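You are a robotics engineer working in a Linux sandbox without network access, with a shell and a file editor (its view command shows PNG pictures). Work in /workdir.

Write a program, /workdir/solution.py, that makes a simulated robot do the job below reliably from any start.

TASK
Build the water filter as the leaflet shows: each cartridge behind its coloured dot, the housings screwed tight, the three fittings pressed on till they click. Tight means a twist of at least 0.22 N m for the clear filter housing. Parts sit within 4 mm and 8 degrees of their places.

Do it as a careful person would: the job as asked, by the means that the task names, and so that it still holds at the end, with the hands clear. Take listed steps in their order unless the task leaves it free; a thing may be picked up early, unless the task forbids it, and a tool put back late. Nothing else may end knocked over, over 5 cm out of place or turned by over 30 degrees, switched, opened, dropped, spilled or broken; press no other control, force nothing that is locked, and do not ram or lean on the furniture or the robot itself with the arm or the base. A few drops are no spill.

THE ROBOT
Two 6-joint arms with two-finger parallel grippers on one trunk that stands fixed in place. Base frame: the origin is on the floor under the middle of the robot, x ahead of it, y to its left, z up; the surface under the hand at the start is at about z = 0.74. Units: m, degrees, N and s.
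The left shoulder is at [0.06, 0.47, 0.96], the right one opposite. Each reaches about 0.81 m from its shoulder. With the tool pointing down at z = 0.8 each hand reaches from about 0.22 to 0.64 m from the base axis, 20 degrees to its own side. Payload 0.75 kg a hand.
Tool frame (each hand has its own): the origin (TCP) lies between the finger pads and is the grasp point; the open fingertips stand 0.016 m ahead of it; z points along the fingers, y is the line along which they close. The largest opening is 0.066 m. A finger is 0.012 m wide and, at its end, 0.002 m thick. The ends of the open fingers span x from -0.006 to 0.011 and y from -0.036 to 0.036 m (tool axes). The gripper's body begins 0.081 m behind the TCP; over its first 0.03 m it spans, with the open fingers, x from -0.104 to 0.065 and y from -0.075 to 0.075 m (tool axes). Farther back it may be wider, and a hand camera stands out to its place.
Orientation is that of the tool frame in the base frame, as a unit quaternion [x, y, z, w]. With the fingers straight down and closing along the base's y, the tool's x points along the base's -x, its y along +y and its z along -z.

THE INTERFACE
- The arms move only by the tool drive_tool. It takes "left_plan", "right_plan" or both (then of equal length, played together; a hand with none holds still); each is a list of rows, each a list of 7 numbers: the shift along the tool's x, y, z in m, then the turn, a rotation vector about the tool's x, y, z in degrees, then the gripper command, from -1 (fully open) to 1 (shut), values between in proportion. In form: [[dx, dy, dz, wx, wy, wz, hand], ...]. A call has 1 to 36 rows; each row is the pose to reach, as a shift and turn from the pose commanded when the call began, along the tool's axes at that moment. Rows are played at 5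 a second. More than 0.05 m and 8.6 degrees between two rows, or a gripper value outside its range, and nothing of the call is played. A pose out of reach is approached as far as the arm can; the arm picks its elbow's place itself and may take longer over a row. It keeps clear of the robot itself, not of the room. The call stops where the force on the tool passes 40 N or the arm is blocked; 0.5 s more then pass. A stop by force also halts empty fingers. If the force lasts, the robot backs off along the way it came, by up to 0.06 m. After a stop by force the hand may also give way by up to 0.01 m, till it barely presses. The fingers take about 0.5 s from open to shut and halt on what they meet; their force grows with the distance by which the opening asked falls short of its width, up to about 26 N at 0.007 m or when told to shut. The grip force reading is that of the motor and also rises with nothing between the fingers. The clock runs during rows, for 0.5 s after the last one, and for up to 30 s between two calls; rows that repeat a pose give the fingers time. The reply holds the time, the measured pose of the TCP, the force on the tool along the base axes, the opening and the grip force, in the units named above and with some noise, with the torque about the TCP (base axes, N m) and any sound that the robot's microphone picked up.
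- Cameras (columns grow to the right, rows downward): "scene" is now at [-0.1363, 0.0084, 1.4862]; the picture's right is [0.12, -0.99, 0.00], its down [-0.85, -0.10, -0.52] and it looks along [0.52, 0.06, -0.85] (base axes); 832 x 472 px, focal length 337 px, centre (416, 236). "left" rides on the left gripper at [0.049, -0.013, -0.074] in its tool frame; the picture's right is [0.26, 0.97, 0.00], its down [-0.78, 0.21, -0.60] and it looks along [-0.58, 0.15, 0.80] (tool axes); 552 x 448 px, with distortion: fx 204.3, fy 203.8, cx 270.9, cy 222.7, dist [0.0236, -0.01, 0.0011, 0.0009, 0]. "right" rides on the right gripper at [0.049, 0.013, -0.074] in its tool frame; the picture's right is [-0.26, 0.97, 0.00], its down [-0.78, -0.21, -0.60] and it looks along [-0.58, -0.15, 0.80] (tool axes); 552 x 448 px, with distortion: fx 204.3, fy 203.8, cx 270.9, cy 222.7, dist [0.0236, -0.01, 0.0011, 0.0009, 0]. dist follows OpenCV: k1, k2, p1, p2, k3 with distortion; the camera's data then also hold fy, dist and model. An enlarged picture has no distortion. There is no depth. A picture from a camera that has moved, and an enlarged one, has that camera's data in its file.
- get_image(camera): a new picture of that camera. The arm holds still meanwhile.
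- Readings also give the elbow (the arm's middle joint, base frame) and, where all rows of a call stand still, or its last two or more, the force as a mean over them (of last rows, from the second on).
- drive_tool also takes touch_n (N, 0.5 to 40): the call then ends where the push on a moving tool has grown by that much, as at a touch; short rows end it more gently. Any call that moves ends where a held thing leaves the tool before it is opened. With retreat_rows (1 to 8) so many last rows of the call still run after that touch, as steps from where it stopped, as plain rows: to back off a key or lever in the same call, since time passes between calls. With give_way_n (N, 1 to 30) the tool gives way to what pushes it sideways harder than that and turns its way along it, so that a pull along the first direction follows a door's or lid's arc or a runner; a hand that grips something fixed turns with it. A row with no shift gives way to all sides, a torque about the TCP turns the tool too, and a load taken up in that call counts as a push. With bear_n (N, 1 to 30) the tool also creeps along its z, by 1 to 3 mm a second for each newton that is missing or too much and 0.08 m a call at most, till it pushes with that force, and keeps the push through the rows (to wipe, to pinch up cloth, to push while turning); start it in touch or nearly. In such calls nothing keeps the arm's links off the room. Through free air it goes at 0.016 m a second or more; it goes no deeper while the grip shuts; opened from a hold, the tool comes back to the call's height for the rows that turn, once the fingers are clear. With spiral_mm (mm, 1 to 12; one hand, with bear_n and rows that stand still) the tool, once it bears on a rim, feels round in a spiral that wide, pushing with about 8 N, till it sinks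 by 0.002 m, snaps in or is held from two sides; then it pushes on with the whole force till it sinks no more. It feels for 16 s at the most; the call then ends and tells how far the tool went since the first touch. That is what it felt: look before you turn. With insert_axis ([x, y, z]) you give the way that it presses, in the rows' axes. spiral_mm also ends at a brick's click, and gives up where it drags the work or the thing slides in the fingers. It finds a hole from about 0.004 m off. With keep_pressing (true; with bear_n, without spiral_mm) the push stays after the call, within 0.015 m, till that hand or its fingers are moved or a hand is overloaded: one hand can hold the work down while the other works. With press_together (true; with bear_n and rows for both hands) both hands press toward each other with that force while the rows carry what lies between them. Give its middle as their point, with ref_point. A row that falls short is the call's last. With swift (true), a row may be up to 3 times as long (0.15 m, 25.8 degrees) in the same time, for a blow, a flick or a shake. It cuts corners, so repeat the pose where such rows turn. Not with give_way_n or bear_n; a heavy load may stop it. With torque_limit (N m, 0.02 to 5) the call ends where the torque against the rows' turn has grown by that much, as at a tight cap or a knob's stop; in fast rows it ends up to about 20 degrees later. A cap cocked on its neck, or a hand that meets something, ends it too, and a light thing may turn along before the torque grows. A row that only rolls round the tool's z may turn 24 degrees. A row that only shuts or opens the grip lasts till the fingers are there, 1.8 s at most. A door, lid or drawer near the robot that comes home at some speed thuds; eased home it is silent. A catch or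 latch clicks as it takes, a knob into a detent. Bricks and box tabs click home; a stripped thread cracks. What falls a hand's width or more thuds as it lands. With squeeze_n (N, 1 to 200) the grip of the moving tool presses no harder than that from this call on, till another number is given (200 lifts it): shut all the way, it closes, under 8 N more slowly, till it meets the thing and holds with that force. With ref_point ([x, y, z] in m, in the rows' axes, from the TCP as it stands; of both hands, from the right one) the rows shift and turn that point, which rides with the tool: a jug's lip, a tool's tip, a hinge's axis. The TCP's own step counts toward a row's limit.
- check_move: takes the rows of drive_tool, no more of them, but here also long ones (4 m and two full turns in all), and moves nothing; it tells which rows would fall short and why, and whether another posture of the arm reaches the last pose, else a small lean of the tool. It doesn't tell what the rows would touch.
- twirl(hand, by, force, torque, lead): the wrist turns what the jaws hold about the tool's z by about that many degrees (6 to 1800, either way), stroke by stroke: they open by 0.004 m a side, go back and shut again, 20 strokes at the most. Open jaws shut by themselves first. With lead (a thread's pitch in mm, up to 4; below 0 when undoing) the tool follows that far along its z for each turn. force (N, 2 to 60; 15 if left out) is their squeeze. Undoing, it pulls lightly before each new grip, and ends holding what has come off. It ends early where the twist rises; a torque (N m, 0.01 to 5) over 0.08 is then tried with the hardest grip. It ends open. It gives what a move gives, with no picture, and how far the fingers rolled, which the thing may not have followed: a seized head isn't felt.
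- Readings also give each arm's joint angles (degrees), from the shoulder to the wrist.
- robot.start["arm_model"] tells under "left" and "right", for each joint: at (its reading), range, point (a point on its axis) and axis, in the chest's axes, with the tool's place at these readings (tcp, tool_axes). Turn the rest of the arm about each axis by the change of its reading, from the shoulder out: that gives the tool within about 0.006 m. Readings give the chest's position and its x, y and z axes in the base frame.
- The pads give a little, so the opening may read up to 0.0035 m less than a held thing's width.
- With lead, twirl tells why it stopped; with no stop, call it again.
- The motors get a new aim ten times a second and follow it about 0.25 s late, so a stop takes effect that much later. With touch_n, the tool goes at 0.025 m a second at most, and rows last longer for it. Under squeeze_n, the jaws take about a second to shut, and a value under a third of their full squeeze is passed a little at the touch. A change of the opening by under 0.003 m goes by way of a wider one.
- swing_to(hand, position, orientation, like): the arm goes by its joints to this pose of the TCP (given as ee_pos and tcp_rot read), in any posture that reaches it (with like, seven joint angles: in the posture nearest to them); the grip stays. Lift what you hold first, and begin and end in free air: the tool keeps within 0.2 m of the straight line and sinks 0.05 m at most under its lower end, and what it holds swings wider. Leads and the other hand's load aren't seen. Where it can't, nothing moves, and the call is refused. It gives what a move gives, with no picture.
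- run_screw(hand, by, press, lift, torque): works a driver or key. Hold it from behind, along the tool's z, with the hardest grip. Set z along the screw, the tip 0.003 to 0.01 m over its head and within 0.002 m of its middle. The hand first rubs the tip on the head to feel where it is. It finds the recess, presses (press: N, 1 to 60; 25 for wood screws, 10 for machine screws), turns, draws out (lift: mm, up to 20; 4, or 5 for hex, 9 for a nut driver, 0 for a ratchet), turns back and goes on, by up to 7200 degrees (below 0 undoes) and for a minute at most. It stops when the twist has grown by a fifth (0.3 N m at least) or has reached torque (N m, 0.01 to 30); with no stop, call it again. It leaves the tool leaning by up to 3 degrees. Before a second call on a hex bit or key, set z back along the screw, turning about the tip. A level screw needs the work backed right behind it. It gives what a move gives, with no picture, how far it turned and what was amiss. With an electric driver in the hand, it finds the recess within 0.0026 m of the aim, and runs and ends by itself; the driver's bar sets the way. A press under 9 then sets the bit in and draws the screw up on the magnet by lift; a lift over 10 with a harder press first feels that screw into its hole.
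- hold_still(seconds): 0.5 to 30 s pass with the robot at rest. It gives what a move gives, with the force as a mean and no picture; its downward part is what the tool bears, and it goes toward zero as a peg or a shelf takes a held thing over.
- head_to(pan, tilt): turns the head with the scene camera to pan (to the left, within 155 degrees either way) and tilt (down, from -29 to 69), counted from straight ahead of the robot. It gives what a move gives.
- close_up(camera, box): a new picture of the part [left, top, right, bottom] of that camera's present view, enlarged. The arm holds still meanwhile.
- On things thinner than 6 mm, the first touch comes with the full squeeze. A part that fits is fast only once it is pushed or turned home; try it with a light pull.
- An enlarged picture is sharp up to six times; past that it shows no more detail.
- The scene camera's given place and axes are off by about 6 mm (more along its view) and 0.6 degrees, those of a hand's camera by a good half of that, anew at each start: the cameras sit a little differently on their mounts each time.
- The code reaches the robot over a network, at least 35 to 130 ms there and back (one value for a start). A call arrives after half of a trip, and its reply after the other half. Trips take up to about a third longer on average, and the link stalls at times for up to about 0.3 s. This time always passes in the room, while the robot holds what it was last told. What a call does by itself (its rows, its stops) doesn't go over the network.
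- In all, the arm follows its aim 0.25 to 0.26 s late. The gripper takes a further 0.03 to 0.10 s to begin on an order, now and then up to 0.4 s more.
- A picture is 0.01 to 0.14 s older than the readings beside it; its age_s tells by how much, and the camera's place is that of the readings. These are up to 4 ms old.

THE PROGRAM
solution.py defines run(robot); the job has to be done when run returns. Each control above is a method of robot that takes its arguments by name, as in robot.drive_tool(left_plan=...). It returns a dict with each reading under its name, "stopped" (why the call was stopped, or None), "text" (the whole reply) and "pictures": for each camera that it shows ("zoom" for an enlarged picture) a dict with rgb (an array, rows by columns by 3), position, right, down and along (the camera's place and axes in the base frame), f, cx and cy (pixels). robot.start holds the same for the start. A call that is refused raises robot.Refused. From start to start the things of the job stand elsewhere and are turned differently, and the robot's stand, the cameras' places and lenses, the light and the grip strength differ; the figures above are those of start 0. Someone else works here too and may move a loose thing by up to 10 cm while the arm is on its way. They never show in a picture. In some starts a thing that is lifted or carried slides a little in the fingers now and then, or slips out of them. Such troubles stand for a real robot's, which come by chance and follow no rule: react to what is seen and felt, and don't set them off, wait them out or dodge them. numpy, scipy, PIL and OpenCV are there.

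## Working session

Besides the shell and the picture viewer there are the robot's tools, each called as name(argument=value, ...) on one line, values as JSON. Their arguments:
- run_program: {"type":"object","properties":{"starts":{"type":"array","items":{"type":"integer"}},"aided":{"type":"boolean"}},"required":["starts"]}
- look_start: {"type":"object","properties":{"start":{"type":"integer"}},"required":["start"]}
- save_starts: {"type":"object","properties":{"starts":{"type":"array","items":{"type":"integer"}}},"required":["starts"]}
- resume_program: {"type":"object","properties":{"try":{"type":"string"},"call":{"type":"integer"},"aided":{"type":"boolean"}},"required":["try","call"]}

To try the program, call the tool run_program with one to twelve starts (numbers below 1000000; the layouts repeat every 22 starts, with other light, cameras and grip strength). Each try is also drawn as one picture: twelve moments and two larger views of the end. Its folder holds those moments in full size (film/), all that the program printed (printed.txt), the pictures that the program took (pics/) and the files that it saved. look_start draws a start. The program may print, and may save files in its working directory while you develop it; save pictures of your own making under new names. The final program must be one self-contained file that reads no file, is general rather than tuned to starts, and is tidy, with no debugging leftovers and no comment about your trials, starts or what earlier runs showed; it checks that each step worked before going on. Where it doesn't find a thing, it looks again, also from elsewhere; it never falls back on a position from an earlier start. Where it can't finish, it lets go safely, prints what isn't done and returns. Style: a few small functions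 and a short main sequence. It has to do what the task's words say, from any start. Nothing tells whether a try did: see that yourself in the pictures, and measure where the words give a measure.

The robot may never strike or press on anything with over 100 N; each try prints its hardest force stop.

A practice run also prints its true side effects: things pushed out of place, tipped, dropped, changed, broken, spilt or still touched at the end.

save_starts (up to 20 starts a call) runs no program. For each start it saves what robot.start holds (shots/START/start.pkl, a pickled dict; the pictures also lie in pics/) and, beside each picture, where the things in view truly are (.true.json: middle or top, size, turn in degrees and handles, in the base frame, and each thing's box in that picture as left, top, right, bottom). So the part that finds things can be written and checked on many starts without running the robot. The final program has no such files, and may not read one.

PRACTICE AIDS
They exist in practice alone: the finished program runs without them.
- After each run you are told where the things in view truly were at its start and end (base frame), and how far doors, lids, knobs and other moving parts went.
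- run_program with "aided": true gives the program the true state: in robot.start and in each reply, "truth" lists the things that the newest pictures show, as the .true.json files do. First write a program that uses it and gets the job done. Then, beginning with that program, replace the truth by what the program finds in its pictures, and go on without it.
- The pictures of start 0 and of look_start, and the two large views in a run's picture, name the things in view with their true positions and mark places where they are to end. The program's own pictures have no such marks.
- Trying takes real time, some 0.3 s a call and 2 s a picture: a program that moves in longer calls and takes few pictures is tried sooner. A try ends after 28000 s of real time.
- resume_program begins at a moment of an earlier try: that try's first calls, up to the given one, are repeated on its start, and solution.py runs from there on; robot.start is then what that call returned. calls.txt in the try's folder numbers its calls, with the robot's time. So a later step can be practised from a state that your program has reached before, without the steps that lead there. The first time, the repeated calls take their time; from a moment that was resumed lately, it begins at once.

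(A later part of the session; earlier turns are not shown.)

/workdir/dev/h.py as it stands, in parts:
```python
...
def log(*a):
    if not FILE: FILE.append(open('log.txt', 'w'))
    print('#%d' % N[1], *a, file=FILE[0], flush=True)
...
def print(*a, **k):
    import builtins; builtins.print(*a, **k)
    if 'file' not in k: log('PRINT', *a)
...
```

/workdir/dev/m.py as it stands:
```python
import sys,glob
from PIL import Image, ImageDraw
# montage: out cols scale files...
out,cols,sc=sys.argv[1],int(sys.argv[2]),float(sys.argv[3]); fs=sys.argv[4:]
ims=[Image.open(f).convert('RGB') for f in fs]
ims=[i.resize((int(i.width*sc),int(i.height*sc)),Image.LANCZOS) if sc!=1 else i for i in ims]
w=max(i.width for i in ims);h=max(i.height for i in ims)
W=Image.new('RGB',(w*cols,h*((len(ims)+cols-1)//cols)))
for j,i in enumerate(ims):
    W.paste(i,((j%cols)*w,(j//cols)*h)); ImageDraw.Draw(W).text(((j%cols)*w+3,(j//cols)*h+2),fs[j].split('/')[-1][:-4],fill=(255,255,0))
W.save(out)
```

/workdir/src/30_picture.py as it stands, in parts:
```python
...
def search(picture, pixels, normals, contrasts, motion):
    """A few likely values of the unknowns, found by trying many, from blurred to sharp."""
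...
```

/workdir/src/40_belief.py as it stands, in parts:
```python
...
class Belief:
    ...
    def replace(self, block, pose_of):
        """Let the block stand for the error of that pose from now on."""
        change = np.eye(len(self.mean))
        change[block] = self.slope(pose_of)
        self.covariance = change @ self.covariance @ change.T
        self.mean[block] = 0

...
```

```bash
cd /workdir; grep -v judge runs/022_start7/log.txt | sed -n '/^#912 /,/^#1025 /p' | sed 's/the left tool went since the first touch/went/; s/the right tool went since the first touch/went/' | cut -c1-170
```

```text
#912 PLAN elbow direct right [ 40. 300. 102.] [ 473.2 -294.   740. ] pick cost 0.8 of 9.7
#916   fit192 right elbow OK q0.52 n149 chi0.8 [-0.9  0.  -0.5 -0.3  0.2  1.6]
#918   fit193 right elbow OK q0.47 n186 chi0.8 [ 0.2 -0.5 -0.3 -0.1  0.   1.2]
#922   lower x4 [-1.  -0.6  0.1] [ 40.  54.  83. -46.  60. 129.]
#924   fit194 right elbow OK q0.36 n102 chi1.4 [ 1.1 -1.   0.7  0.1 -0.5 -0.1]
#925 in hand [ 1.8  0.4 11.6] 0.0196
#929   fit195 right base OK q0.37 n61 chi0.9 [ 1.4  0.4  1.2 -0.1 -0.1 -0.6]
#930   fit196 right elbow OK q0.54 n102 chi1.4 [ 0.3 -1.3 -0.5  1.   0.3  0. ]
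#932   fit197 right base OK q0.21 n83 chi0.5 [-0.  -0.3  0.3 -0.   0.  -0. ]
#933   fit198 right elbow OK q0.54 n102 chi0.2 [-0.  -0.1 -0.  -0.3  0.2 -0.1]
#937   lower x4 [-0.9  0.1  0.6] [ 66.  63.  54. -37.  31.  53.]
#937   bear 12 foot in base [-42.9 100.1  44.6]
#938     drive_tool ['went: [-0.0041, -0.0032, -0.0005]', 'heard: snap', 'stopped in row 6 (right hand): sank C=M']
#938   sunk [-45.6  98.7  27.5] [-1.8 -2.6  2.4] 0.0198
#941   fit199 right base OK q0.36 n50 chi1.4 [ 0.3 -1.4  0.3 -0.2 -0.1  0.6]
#942   fit200 right elbow OK q0.46 n181 chi1.4 [-1.1  1.2  0.9  0.7  1.  -2. ]
#942 PRINT setback: the elbow does not sit right
#947 PLAN elbow direct left [40. 40.  2.] [384.8 102.3 768.1] pick cost 1.2 of 9.5
#951   fit201 left elbow OK q0.36 n145 chi0.8 [-1.9 -0.4 -0.1 -0.3  0.1 -0.3]
#953   fit202 left elbow OK q0.43 n182 chi0.5 [-0.7  0.1  0.3  0.1  0.1  0.1]
#956   lower x3 [-0.1  0.7 -1.9] [ -64.   58.   67.   41.   71. -121.]
#958   fit203 left elbow OK q0.43 n117 chi0.9 [ 0.5 -0.3 -0.6  0.  -0.1  0.4]
#959     drive_tool ['heard: pop']
#959 in hand [ 2.6  0.2 10.4] 0.0198
#963   fit204 left base OK q0.36 n85 chi1.7 [-1.9 -1.4 -0.7 -0.1 -0.   0.4]
#964   fit205 left elbow OK q0.53 n110 chi1.1 [ 0.7 -0.9 -0.2  0.2  0.7  0.2]
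#966   fit206 left base OK q0.28 n90 chi0.5 [-0.2  0.1  0.2  0.  -0.   0.1]
#967   fit207 left elbow OK q0.51 n113 chi0.3 [ 0.1 -0.1 -0.  -0.1 -0.   0.6]
#974   lower x7 [ 1.2 -0.3 -0.2] [ -64.   57.   65.   40.   73. -120.]
#974   bear 12 foot in base [-40.8  99.7  43.8]
#975     drive_tool ['went: [-0.0016, 0.0, -0.0096]', 'heard: snap', 'stopped in row 6 (left hand): sank C=M']
#975   sunk [-42.1  99.7  27.9] [-0.6  1.6  0.6] 0.0199
#978   fit208 left base OK q0.39 n29 chi1.0 [ 1.1 -1.   0.4 -0.1 -0.1 -0.1]
#979   fit209 left elbow OK q0.42 n169 chi1.0 [-0.6  1.5  0.2  0.6  0.2  0.8]
#979   sits [-0.3  2.6  0.   0.1  0.   0. ]
#980   truth [('water', 0.433, 0.005, 0.767, -88.0, 0), ('grey ', 0.389, 0.11, 0.783, -106.0, 0)]
#980 STEP 16 install knob real 3028 s
#984 PLAN knob direct right [ 35. 150. 200.] [ 311.  -285.7  740. ] pick cost 1.3 of 4.5
#988   fit210 right knob OK q0.55 n147 chi0.9 [-1.7  2.3 -1.   0.1 -0.1  0. ]
#990   fit211 right knob OK q0.56 n171 chi0.6 [-0.3 -0.2  0.4 -0.  -0.1 -0. ]
#993   lower x3 [-0.4 -0.5 -0.6] [  20.   44.  103.   31.   59. -154.]
#995   fit212 right knob OK q0.64 n114 chi0.7 [ 0.3 -0.  -0.3 -0.1 -0.4  0. ]
#996 in hand [ 2.1 -0.2 11.2] 0.0238
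#1000   fit213 right base OK q0.30 n115 chi1.1 [-1.5 -0.4  0.4  0.3  0.  -0.3]
#1001   fit214 right knob OK q0.60 n116 chi0.7 [ 0.6 -0.2  0.1  0.1 -0.5 -0. ]
#1003   fit215 right base OK q0.24 n104 chi0.7 [-0.3 -0.1  0.   0.1 -0.  -0. ]
#1004   fit216 right knob OK q0.65 n114 chi0.6 [-0.4  0.2 -0.1  0.2  0.8 -0. ]
#1009   lower x5 [ 0.2 -0.8 -0.2] [ 65.  55.  69. -43.  54. 100.]
#1009   bear 12 foot in base [-41.9 -40.8  43.8]
#1010     drive_tool ['went: [-0.0004, -0.0002, -0.001]', 'heard: snap', 'stopped in row 6 (right hand): sank C=M']
#1010   sunk [-41.6 -40.2  27.8] [-1.7 -2.7  0.7] 0.0238
#1013   fit217 right base OK q0.32 n94 chi0.7 [-0.   0.4  0.6  0.2 -0.  -0.1]
#1014   fit218 right knob OK q0.56 n161 chi0.8 [ 0.4 -0.1 -0.9 -0.6 -0.6 -0. ]
#1014   sits [ 0.1  0.6 -1.3 -0.  -0.3  0. ]
#1015   truth [('water', 0.433, 0.005, 0.767, -88.0, 0), ('red f', 0.393, -0.037, 0.778, 84.0, 0)]
#1015 STEP 17 install spout real 3102 s
#1019 PLAN spout direct right [ 10. 350.   7.] [ 259.7 -202.9  740. ] pick cost 2.4 of 7.0
#1023   fit219 right spout OK q0.32 n315 chi0.7 [-2.5 -1.   0.1 -0.2  0.2  0.3]
#1025   fit220 right spout BAD q0.06 n174 chi0.6 [-0.6  1.2 -0.2  0.   0.  -0.2]
```

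```bash
cd /workdir; python3 dev/m.py /tmp/a.jpg 3 0.8 runs/022_start7/fit{200,207,209,208,219,220}_*.jpg; ls runs/022_start7/film
```

```text
00_0s.png
01_260s.png
02_660s.png
03_997s.png
04_1146s.png
05_1257s.png
06_1373s.png
07_1458s.png
08_1504s.png
09_1709s.png
10_1996s.png
11_2422s.png
```

View /tmp/a.jpg

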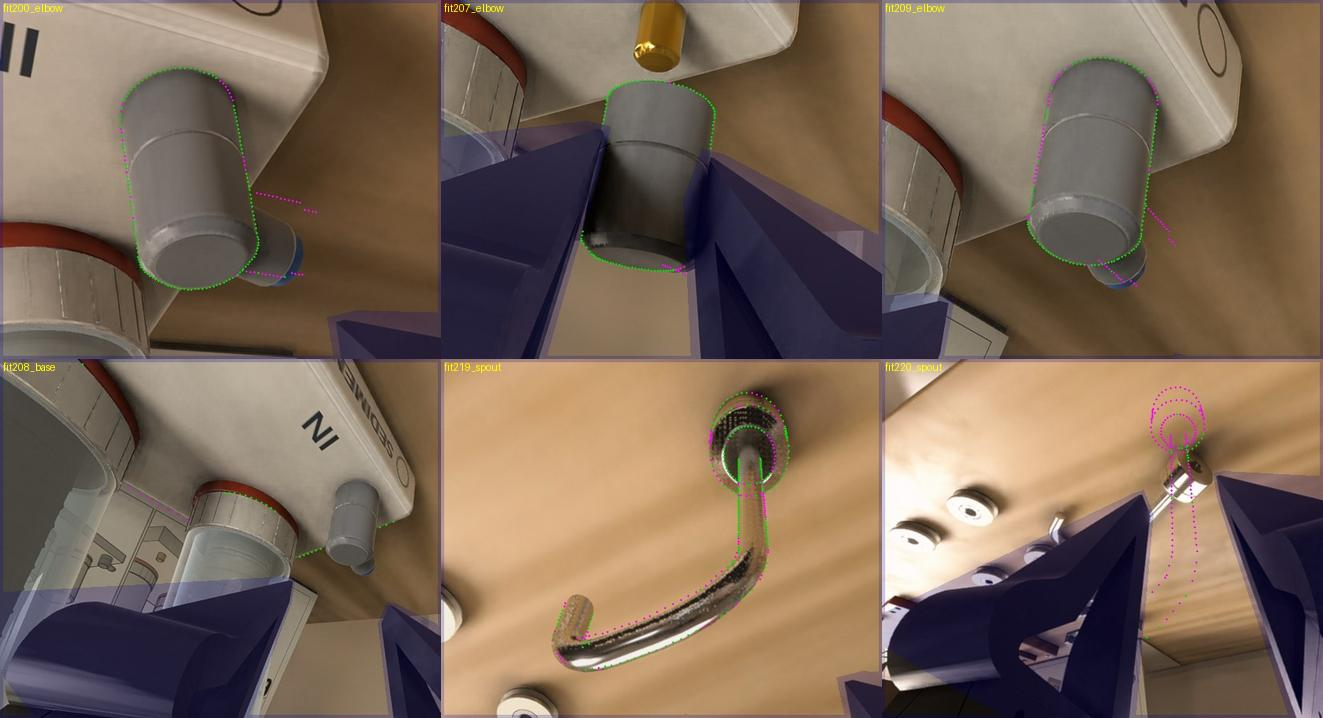

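```bash
cd /workdir; grep -E "judge elbow|fit1(8[6-9]|9[01]) " runs/022_start7/log.txt | awk '!s[$4 $5 $6 $7]++' | head -20| cut -c1-130; python3 dev/m.py /tmp/a.jpg 4 0.6 $(ls runs/022_start7/fit{18[6-9],19[0-6]}_elbow.jpg 2>/dev/null)
```

```text
#58   judge elbow 0.19 [ 316.6 -362.6] 90 f681
#58   judge elbow 0.25 [ 250.2 -362.4] 85 f681
#58   judge elbow 0.20 [ 255.9 -199.9] -40 f681
#59   judge elbow 0.34 [ 372.5 -298.5] 30 f1947
#870   fit186 right housing OK q0.32 n209 chi0.9 [-0.4 -0.2 -1.1 -0.1 -0.1 -0.1]
#878   fit187 right housing OK q0.35 n211 chi0.4 [-0.4 -0.3  0.1 -0.1  0.1 -0. ]
#894   fit188 right elbow OK q0.55 n155 chi0.8 [ 0.7  2.1  0.6  0.  -0.1 -2.7]
#896   fit189 right elbow OK q0.55 n163 chi0.7 [ 0.4  0.3 -0.2  0.  -0.2  0.1]
#899   fit190 right elbow OK q0.42 n90 chi1.5 [-0.7  0.3 -0.8 -0.5 -0.5  0.1]
#904   fit191 right elbow OK q0.52 n89 chi0.6 [-0.   0.   0.2  0.4  0.6  0.4]
```

View /tmp/a.jpg

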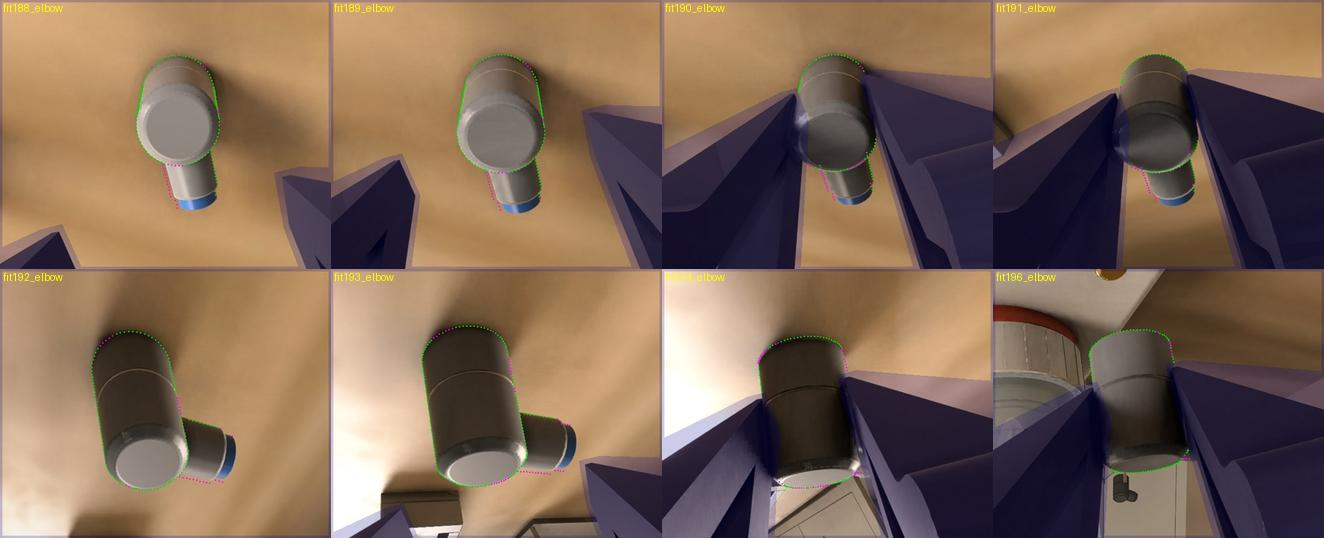

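```bash
cd /workdir; cat > dev/ins.py <<'E'
# compact insertion statistics from logs
import sys,re
for d in sys.argv[1:]:
    out=[];cur=''
    for l in open(d+'/log.txt'):
        l=l.rstrip(); n=l.split()[0] if l else ''
        v=lambda s:' '.join('%g'%float(x) for x in re.findall(r'-?\d+\.?\d*(?:e-?\d+)?',s))
        if ' PLAN ' in l:
            out.append(cur); m=re.search(r'PLAN (.*?) (direct|RELAY.*?\]) (\w+) \[(.*?)\]',l); cur='%s %s%s %s %s'%(n,m[1][:5],'' if m[2]=='direct' else '>',m[3][0],v(m[4]))
        elif ' bear ' in l and 'foot' in l: cur+=' |at '+v(l.split('base')[1]); seen=True
        elif 'first touch' in l and ' |at' in cur: cur+=' went '+' '.join('%g'%round(float(x)*1000,1) for x in re.search(r'touch: \[(.*?)\]',l)[1].split(','))+(' snap' if 'snap' in l else '')+('' if 'sank' in l else ' NOSINK')
        elif ' sunk ' in l: cur+=' to '+v(l.split('[')[1].split(']')[0])
        elif ' sits ' in l: cur+=' sits '+v(l.split('[')[1])
        elif 'PRINT' in l: cur+=' !!'+l.split('PRINT')[1].replace(' setback: the','')
    print(d); print('\n'.join(out[1:]+[cur]))
E
python3 dev/ins.py runs/022_start7 | head -21 | cut -c1-220;  python3 dev/ins.py runs/022_start2 | head -13 | cut -c1-220; python3 dev/m.py /tmp/a.jpg 4 0.6 runs/022_start2/fit0{74,75,76,81,82,83,84,85}_*.jpg
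```

```text
runs/022_start7
#60 ring l 25 190 120 |at 22 0.6 47.7 went -0.3 0.8 -6.1 to 22.5 1 33.4 |at 22.3 0 49.1 went -4 4.2 -7.1 to 19 4.5 32.6 !! ring has slipped !! ring has slipped !! ring has slipped !! hand does not get where it should
#126 ring l 25 180 130 |at 22.1 -1.2 47.7 went -0.2 1.4 -12.2 to 22.2 -0 28.9 sits -0 -0.1 -0.3 0.1 0.4 -0
#161 ring l 0 330 340 |at 21.4 82 47.7 went 0.7 0.5 -12.2 to 22.2 82.6 28.9 sits 0.3 0.2 -0 -0.2 0.5 -0
#197 ring l 35 340 310 !! setback: it found no way there; nothing moved !! setback: it found no way there; nothing moved |at -121.6 197.3 4.4 to -120.7 197.5 1.4
#230 ring l 35 50 240 |at 21.5 -82.8 46.9 went -2.7 3.6 -0.2 NOSINK to 19.9 -80 28.4 sits -0.6 -1 -0.6 0.2 -0.4 0
#263 black l 20 40 270 |at 23 -0.4 61.4 went 0.7 -1.1 -8.6 to 24.5 -2.3 44.7 sits -1.8 -1.5 -0.6 0.6 -0.7 0
#296 white l 0 320 350 |at 21.8 83.6 58 went -1.2 1.7 -1.4 NOSINK to 23.5 81.9 44.3 sits -0.4 0.3 2.7 -0.5 -0.6 -0
#327 green l 30 60 240 |at 23.9 -83.8 59.1 went -2.8 2.2 -11.7 to 24.3 -89 44.5 sits 1 2.2 1.1 2.6 -1.3 0
#366 end p l 25 200 110 |at 21.2 1.1 150 went 0.7 -1.3 -0.7 NOSINK to 23.5 -1.8 136.9 sits -0.1 -1.1 -0.8 -0.3 0.2 0
#403 end p l 20 300 20 |at 22.3 84.1 150.7 went 0.5 -0.5 -0.5 NOSINK to 24.1 81.8 137.3 sits 1.2 -1.6 -1.4 0.1 -0.1 0
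#441 end p l 45 210 100 |at 21.1 -82.5 148.8 went 0.5 -0.8 -0.3 NOSINK to 23.5 -84.7 137.4 sits -0.9 -1.3 -0.6 0.9 -1.4 0
#474 housi l 25 290 20 |at 22.1 0.4 47.1 went -0.9 1.9 -0.6 NOSINK to 23.8 -1.7 39.8 sits 0.5 0.7 0 0.2 0.3 -0
#615 housi r 40 110 310 |at 22 82.4 46 went -1.4 0.7 -2 to 24.2 87.7 39.6 sits -1.5 2 -0.3 0.2 0.1 -0
#753 housi r 15 30 10 |at 21.5 -82.2 45.5 went -0.8 -1 -0.6 NOSINK to 23.1 -81.3 38.2 sits 0 0.2 -1.4 0.1 0.1 0
#890 elbow> r 0 30 320 |at 31.1 -300.7 5.4 to 31.6 -300.3 -0.4
#912 elbow r 40 300 102 |at -42.9 100.1 44.6 went -4.1 -3.2 -0.5 snap to -45.6 98.7 27.5 !! elbow does not sit right
#947 elbow l 40 40 2 |at -40.8 99.7 43.8 went -1.6 0 -9.6 snap to -42.1 99.7 27.9 sits -0.3 2.6 0 0.1 0 0
#984 knob r 35 150 200 |at -41.9 -40.8 43.8 went -0.4 -0.2 -1 snap to -41.6 -40.2 27.8 sits 0.1 0.6 -1.3 -0 -0.3 0
#1019 spout r 10 350 7 !! spout is not where it was
#1062 spout l 50 260 92 !! spout is not where it was
runs/022_start2
#60 ring l 30 230 80 |at 21.3 0.5 45 went -2.1 2.7 -0.3 NOSINK to 20.7 1.8 28.9 sits 0.9 0.7 -0.5 -0.2 0.3 -0
#95 ring l 15 50 270 |at 21.9 83.5 45.8 went -0.3 -0.8 0 NOSINK to 21 82.5 28.2 sits 0.4 0.5 -0.4 0.1 -0.4 -0
#128 ring l 45 70 230 |at 21.8 -81.9 45.5 went -1.1 1.6 -0.2 NOSINK to 20.7 -81.5 27.9 sits -1.2 -0.4 -0.5 0.1 -0.2 0
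#162 black l 30 50 270 |at 22.3 -0.1 61.4 went -0.7 0.2 -0.9 NOSINK to 22.4 -0.8 42.9 sits -0.9 -0.9 -0.7 0.1 -0.2 -0
#194 white l 25 350 330 |at 22.6 82.3 59.7 went 0.7 -0.9 -8.2 to 24.7 81.9 45.1 sits -0.4 1.1 0.6 0.1 -1.2 -0
#224 green l 45 300 10 |at 22 -82.9 58.4 went 0.1 0.4 -0.5 NOSINK to 23.1 -84.1 43.9 sits 0.1 0.6 -0.1 -1 -0.4 -0
#259 end p l 30 260 60 |at 21.7 0.4 148.9 went 0.8 -0.5 -1 NOSINK to 23.7 -1.6 138.4 sits -0.3 -2.5 -1.2 1.2 0.3 -0
#292 end p l 20 340 340 |at 21.2 83.9 148.2 went -3.1 1.5 -0.1 NOSINK to 19.5 84.2 137.4 !! end piece does not sit right
#326 end p l 25 0 320 !! end piece is not in the fingers
#342 end p l 25 330 350 !! end piece is not in the fingers
#357 end p l 25 330 350 !! end piece is not where it was
#366 end p l 40 290 350 |at 21.5 82.6 148.2 to 15.6 81.3 66 !! end piece does not sit right
```

View /tmp/a.jpg

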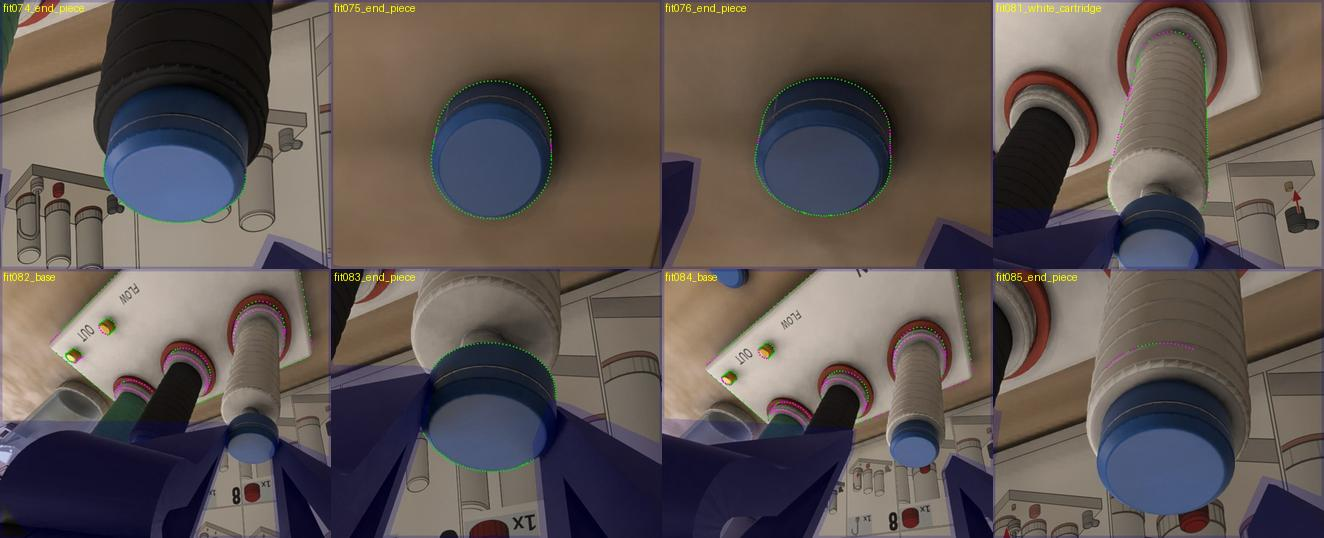

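```bash
cd /workdir && ls && ls src dev runs && wc -l src/*.py
```

```text
__pycache__
dev
mk.sh
pics
runs
shots
solution.py
src
start0
dev:
an1.py
ba1.py
ba2.py
ba3.py
data.py
e1.py
e10.py
e11.py
e2.py
e3.py
e4.py
e5.py
e6.py
e7.py
e8.py
e9.py
ed.py
err.pkl
err.py
err2.py
fing.py
h.py
h_old.py
ins.py
kin0.py
leaf.py
lib.py
m.py
mock.py
mounts.pkl
none.py
pf.py
src_old
sv.py
t1.py
t10.py
t2.py
t3.py
t4.py
t5.py
t6.py
t7.py
t8.py
t9.py
vis0.py
vis1.py
watch.py
xlib.py

runs:
001_start0
003_start0
004_start1
005_start0
006_start0
007_start0
007_start1
007_start12
007_start15
007_start7
007_start8
008_start7
009_start7
010_start7
011_start7
012_start7
013_start7
014_start7
015_start7
016_start7
017_start7
018_start22
018_start23
018_start24
018_start25
018_start26
018_start27
018_start28
018_start29
018_start30
018_start31
018_start32
018_start39
019_start49
019_start54
020_start7
021_start7
022_start2
022_start7

src:
00_head.py
10_geometry.py
20_edges.py
25_shapes.py
30_picture.py
35_detect.py
40_belief.py
50_arm.py
60_plan.py
70_bench.py
75_survey.py
80_handle.py
90_run.py
   22 src/00_head.py
   79 src/10_geometry.py
   73 src/20_edges.py
   78 src/25_shapes.py
  141 src/30_picture.py
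   57 src/35_detect.py
  106 src/40_belief.py
  137 src/50_arm.py
   95 src/60_plan.py
  104 src/70_bench.py
  115 src/75_survey.py
  203 src/80_handle.py
   63 src/90_run.py
 1273 total
```

```bash
cd /workdir && cat src/00_head.py src/10_geometry.py src/20_edges.py src/25_shapes.py
```

```text
"""Builds the water filter of the leaflet: rings, cartridges, end pieces, housings, fittings."""
from collections import namedtuple
from itertools import permutations, product

import cv2
import numpy as np
from numpy import radians
from numpy.linalg import cholesky, inv, norm
from scipy.linalg import block_diag
from scipy.ndimage import gaussian_filter1d
from scipy.spatial.transform import Rotation

TABLE = 0.74
UP = np.array([0.0, 0.0, 1.0])
Fit = namedtuple("Fit", "pose unknowns covariance quality count")
Colour = namedtuple("Colour", "red blue hue_spread light light_spread")
SURE, SEEN = 0.26, 0.18
TOE = 25.0
FACETS = 0.00012
FAINT = 12.0
EDGE_NOISE = 1.5

# ---------------------------------------------------------------- geometry

def frame(position=(0, 0, 0), rotvec=(0, 0, 0)):
    T = np.eye(4)
    T[:3, :3] = cv2.Rodrigues(np.array(rotvec, float))[0]
    T[:3, 3] = position
    return T


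def twisted(T, twist):
    """T after a shift and a turn, both given in its own axes."""
    return T @ frame(twist[:3], twist[3:])


def difference(A, B):
    """The twist that takes B to A."""
    D = inv(B) @ A
    return np.r_[D[:3, 3], Rotation.from_matrix(D[:3, :3]).as_rotvec()]


def apply(T, points):
    return np.asarray(points, float) @ T[:3, :3].T + T[:3, 3]


def raised(T, height):
    return frame(UP * height) @ T


def yaw_of(T):
    """The turn about the upright axis, for a thing that stands and for a tool alike."""
    return np.arctan2(-T[0, 1], T[1, 1])


def tool_pose(position, azimuth, tilt):
    """A tool that points toward the azimuth, tilted that far from straight down."""
    return frame(position, UP * azimuth) @ frame(rotvec=(0, np.pi - tilt, 0))


def line(A, B, step):
    """Poses from A to B, at most step apart (a radian counts as 0.3 m)."""
    twist = difference(B, A)
    count = int(max(norm(twist[:3]), norm(twist[3:]) * 0.3) / step) + 1
    return [twisted(A, twist * k / count) for k in range(1, count + 1)]


def wrapped(angle):
    return (angle + np.pi) % (2 * np.pi) - np.pi


def unit(v):
    return v / (norm(v, axis=-1, keepdims=True) + 1e-12)


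def deviations(mm, degrees):
    """Standard deviations of a twist; each of the two may be one number or three."""
    return np.r_[np.ones(3) * mm / 1000, np.ones(3) * radians(degrees)]


def peaks(spots, merit, spacing, count, least):
    """The spots of highest merit that lie some way apart."""
    best = []
    while len(best) < count and merit.max(initial=least) > least:
        best.append(spots[merit.argmax()])
        merit = np.where(norm(spots - best[-1], axis=1) < spacing, least, merit)
    return best


def hidden_by(points, eye, cylinders):
    """Which points lie behind upright cylinders (x, y, radius, bottom, top), seen from eye."""
    hidden = np.zeros(len(points), bool)
    ray = eye - points
    for x, y, radius, bottom, top in cylinders:
        q = points[:, :2] - (x, y)
        a, b = (ray[:, :2] ** 2).sum(1) + 1e-12, (q * ray[:, :2]).sum(1)
        root = np.sqrt(np.maximum(b * b - a * ((q ** 2).sum(1) - radius ** 2), 0))
        span = np.sort((np.array([[bottom], [top]]) - points[:, 2]) / (ray[:, 2] + 1e-12), axis=0)
        hidden |= np.maximum(np.maximum((-b - root) / a, span[0]), 1e-3) < np.minimum((root - b) / a, span[1])
    return hidden


# ---------------------------------------------------------------- edge models
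# An edge model is an array with one row for each point: its place (3), its tangent (3),
# a direction that leads out of the surface there (3), and the contrast expected across it.

ANY, LIGHT, DARK, RED, BLUE, GREEN, BRASS, PALE = range(8)
CONTRAST = np.array([[0, 0, 0], [.33, .33, .33], [-.33, -.33, -.33], [1, -1, 0], [-1, 0, 1],
                     [-1, 1, 0], [0, 0, -.8], [-.7, 0, 1]], np.float32)


def line_edges(a, b, outward, contrast, step):
    a, b = np.array(a, float), np.array(b, float)
    count = max(int(norm(b - a) / step), 1)
    points = a + (b - a) * (np.arange(count)[:, None] + 0.5) / count
    return np.c_[points, np.tile(np.r_[unit(b - a), outward, contrast], (count, 1))]


def turned_edges(profile, eye, step, at=(0, 0)):
    """The outline of a turned shape. The profile runs from the top down in rows of radius and
    height (mm), contrast as an outline and contrast as an inner crease (None: not looked for)."""
    r, z = np.array([row[:2] for row in profile]).T / 1000
    eye = eye - (*at, 0)
    bearing, distance = np.arctan2(eye[1], eye[0]), np.hypot(*eye[:2])
    count = max(int(2 * np.pi * abs(r).max() / step), 12)
    angle = bearing + np.arange(count) * 2 * np.pi / count
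    radial, around = [np.c_[np.cos(a), np.sin(a), 0 * a] for a in (angle, angle + np.pi / 2)]
    out, up = -np.diff(z), np.diff(r)
    facing = out[:, None] * (radial @ eye - r[:-1, None]) + (up * (eye[2] - z[:-1]))[:, None] > 0
    facing = np.vstack([np.full(count, eye[2] > z[0]), facing, np.full(count, eye[2] < z[-1])])
    edges = [np.zeros((0, 10))]
    for k, (_, _, outline, crease) in enumerate(profile):
        for seen, contrast in ((facing[k] != facing[k + 1], outline), (facing[k] & facing[k + 1], crease)):
            if contrast is not None:
                edges.append(np.c_[radial * r[k] + (0, 0, z[k]), around, radial, np.full(count, contrast)][seen])
        if k + 1 < len(r) and out[k] > step / 2 and outline is not None:
            cosine = (r[k] - up[k] * (eye[2] - z[k]) / out[k]) / distance
            for a in (bearing + np.arccos(cosine) * np.array([1, -1]) if abs(cosine) < 1 else ()):
                u = np.array([np.cos(a), np.sin(a), 0])
                edges.append(line_edges(u * r[k] + (0, 0, z[k]), u * r[k + 1] + (0, 0, z[k + 1]), u, outline, step))
    return np.vstack(edges) + np.r_[at, np.zeros(8)]


def tube_edges(path, radius, contrast, eye, step):
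    edges = []
    for a, b in zip(path, path[1:]):
        side = unit(np.cross(b - a, eye - a))
        edges += [line_edges(a + u * radius, b + u * radius, u, contrast, step) for u in (side, -side)]
    return np.vstack(edges)


def base_edges(eye, step):
    edges = [turned_edges(shape, eye, step, at) for at in BOSSES for shape in (BOSS, PEG)]
    edges += [turned_edges(STUB, eye, step * 0.6, at) for at in STUBS.values()]
    for axis, side in ((0, 1), (0, -1), (1, 1), (1, -1)):
        outward, along = side * np.eye(3)[axis], np.eye(3)[1 - axis] * (SLAB[1 - axis] - 0.006)
        beyond = eye @ outward - SLAB[axis]
        if beyond < 0:
            over_bevel = eye[2] - SLAB[2] > -beyond
            middle = outward * (SLAB[axis] - BEVEL * (not over_bevel)) + (0, 0, SLAB[2] - BEVEL * over_bevel)
            edges.append(line_edges(middle - along, middle + along, outward, LIGHT, step * 1.5))
    edges = np.vstack(edges)
    solid = [(*at, *size) for at in BOSSES for size in ((0.0212, 0.028, 0.0427), (0.0048, 0.043, 0.054))]
    return edges[~hidden_by(edges[:, :3], eye, solid)]


def finger_edges(width):
    edges = []
    for side in (1, -1):
        near, far, root, near_back, shoulder = (FINGER + (0, width / 2, 0)) * (1, side, 1)
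        edges += [line_edges(near, far, (0, -side, 0), DARK, 0.001),
                  line_edges(far, (far + root) / 2, (0, -side, 0), DARK, 0.0015),
                  line_edges(near_back, shoulder, (0, side, 0), DARK, 0.002)]
    return np.vstack(edges)
class Shape:
    """A kind of part: turned profiles and bent tubes about its upright axis, and where it is gripped (mm)."""

    def __init__(self, name, colour, profiles, grip_height, grip_width, tubes=()):
        self.name, self.colour, self.profiles = name, colour, profiles
        self.grip_height, self.grip_width = grip_height / 1000, grip_width / 1000
        self.tubes = [(np.insert(path, 1, 0, axis=1) / 1000, radius / 1000, contrast) for path, radius, contrast in tubes]
        rims = np.array([row[:2] for profile in profiles for row in profile]) / 1000
        self.radius = rims[:, 0].max()
        self.solids = np.array([(0, 0, self.radius, 0, rims[:, 1].max())] + [
            (x, 0, radius, z - radius, z + radius) for path, radius, _ in self.tubes for a, b in zip(path, path[1:])
            for x, _, z in np.linspace(a, b, int(norm(b - a) / 0.009) + 2)[1:]])
        self.height = self.solids[:, 4].max()
        self.skin = np.outer(np.linspace(0.1, 0.9, 7), UP * rims[:, 1].max())
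        self.hull = np.array([(x + r * np.cos(a), r * np.sin(a), z) for x, _, r, *ends in self.solids for z in ends
                              for a in np.arange(0, 2 * np.pi, np.pi / 6 if r > 0.008 else np.pi / 2)])

    def cylinders(self, pose):
        middles = apply(pose, np.c_[self.solids[:, :2], self.solids[:, 3:].mean(1)])
        return np.c_[middles[:, :2], self.solids[:, 2], self.solids[:, 3:] + pose[2, 3]]

    def edges(self, eye, step):
        edges = np.vstack([turned_edges(profile, eye, step) for profile in self.profiles]
                          + [tube_edges(*tube, eye, step) for tube in self.tubes])
        core = [(0, 0, r / 1000 - 0.001, z_low / 1000, z / 1000 - 0.001) for profile in self.profiles
                for (r, z, *_), (_, z_low, *_) in zip(profile, profile[1:]) if z - z_low > 8]
        return edges[~hidden_by(edges[:, :3], eye, core)]


def cartridge(name, colour, contrast):
    nub = [(4.2, 101, LIGHT, None), (5.7, 100, LIGHT, None), (5.7, 95.5, None, None)]
    body = [(16.7, 94.4, contrast, None), (17.5, 92.9, contrast, None), (17.5, 0, contrast, None)]
    return Shape(name + " cartridge", colour, [nub, body], 80, 34.6)


def outline(contrast, *corners):
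    return [(*corner, contrast, None) for corner in corners]


WHITE = Colour(0.34, 0.328, 0.03, 0.8, 0.5)
RING = Shape("ring", Colour(0.59, 0.17, 0.08, 0.5, 0.8), [outline(RED, (28.35, 6), (28.95, 5.4), (28.95, 0.6), (28.35, 0)),
                                                          outline(RED, (-24.6, 6), (-24, 5.4), (-24, 0.6), (-24.6, 0))], 3, 58)
RING.skin = np.array([(0.0265 * np.cos(a), 0.0265 * np.sin(a), 0.004) for a in np.arange(10) * np.pi / 5])
CARTRIDGES = [cartridge("white", WHITE, ANY), cartridge("black", Colour(0.34, 0.33, 0.06, 0.2, 0.55), DARK),
              cartridge("green", Colour(0.24, 0.33, 0.05, 0.38, 0.7), GREEN)]
CAP = Shape("end piece", Colour(0.19, 0.51, 0.1, 0.55, 0.8), [outline(BLUE, (11.5, 12), (14, 9.5), (14, 0))], 7, 28)
HOUSING = Shape("housing", Colour(0.32, 0.35, 0.04, 0.75, 0.8),
                [outline(PALE, (24.4, 125), (27.8, 121.8)) + [(27.8, 17, None, None)], [(28.7, 17, ANY, ANY), (28.7, 0, ANY, None)]], 108, 55.5)
ELBOW = Shape("elbow", Colour(0.327, 0.345, 0.04, 0.45, 0.7), [outline(ANY, (8.5, 30), (10.5, 28), (10.5, 0))], 16, 21,
              [([(11, 21.8), (21.5, 21.8)], 6.8, ANY), ([(22, 21.8), (25.5, 21.8)], 5.8, BLUE)])
KNOB = Shape("knob", Colour(0.61, 0.19, 0.12, 0.55, 0.8), [outline(RED, (9.4, 20.1), (12.6, 16.7), (12.6, 0))], 12, 25)
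SPOUT = Shape("spout", Colour(0.35, 0.32, 0.09, 0.5, 2), [[(9.5, 24.3, ANY, ANY), (15, 19.5, ANY, ANY), (15, 0, ANY, None)]], 55, 8,
              [([(0, 26), (0, 112), (2.5, 122), (12.5, 132), (27, 136), (39.5, 135.5), (49.5, 132.5), (55, 123), (56, 102)], 4, ANY)])
EASIEST_FIRST = [*CARTRIDGES[:0:-1], CAP, KNOB, HOUSING, CARTRIDGES[0], RING, ELBOW, SPOUT]

# The filter base, in its own frame: x to the back, y to the left, z up from the table.
SLAB, BEVEL = (0.060, 0.125, 0.028), 0.0034
BOSSES = [(0.022, 0.083), (0.022, 0.0), (0.022, -0.083)]
STUBS = {"elbow": (-0.042, 0.1), "knob": (-0.042, -0.04), "spout": (-0.042, -0.1)}
DOTS = np.array([[(-0.06, y + 0.0215 + side, 0.014) for side in (-0.002, 0, 0.002)] for _, y in BOSSES])
DOT_COLOURS = [Colour(0.36, 0.31, 0.05, 0.55, 0.5), Colour(0.4, 0.26, 0.2, 0.09, 0.6), Colour(0.28, 0.3, 0.04, 0.27, 0.6)]
BOSS = [(21.9, 43, LIGHT, LIGHT), (23, 41.5, None, None), (23, 39, DARK, None), (23, 28, ANY, None)]
PEG = [(4.6, 55, LIGHT, LIGHT), (5.8, 53.6, None, None), (5.8, 52, DARK, None), (5.8, 43, DARK, None)]
STUB = [(3.2, 40, BRASS, None), (4.4, 38.6, BRASS, None), (4.4, 28, BRASS, None)]
BASE = Shape("base", Colour(0.33, 0.33, 0.3, 1, 3), [BOSS], 0, 0)
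BASE.edges, BASE.hull = base_edges, np.array([(x, y, z) for x in (-1, 1) for y in (-1, 1) for z in (0, 2)]) * SLAB
BASE.skin = np.array([(-0.022, y, SLAB[2]) for y in np.linspace(-0.11, 0.11, 12)])
BASE.solids = np.array([(*at, *size) for at in BOSSES for size in ((0.023, 0, 0.043), (0.006, 0, 0.055))]
                       + [(*at, 0.005, 0, 0.04) for at in STUBS.values()])

# The hand, in the tool's frame; a finger's y counts from its inner face.
FINGER = np.array([[8.15, 0, 16], [-1.6, 0, 16], [-20.35, 5.4, -35], [8.15, 2.16, 16], [14.5, 15.3, -15]]) / 1000
FINGER_HULL = np.array([[9, -1, 17], [-2.5, -1, 17], [9, 3.5, 17], [-2.5, 3.5, 17], [-30, 6, -60], [27, 6, -60],
                        [16, 17, -15], [26, 40, -50], [-26, 40, -50]]) / 1000
PINCH = np.array([0.0035, 0, 0.0115])
HAND_BOXES = np.array([[-35, 35, -75, 75, -111, -81], [35, 65, -33, 33, -100, -70], [-104, -35, -25, 25, -125, -81],
                       [-40, 40, -40, 40, -220, -111]]) / 1000
```

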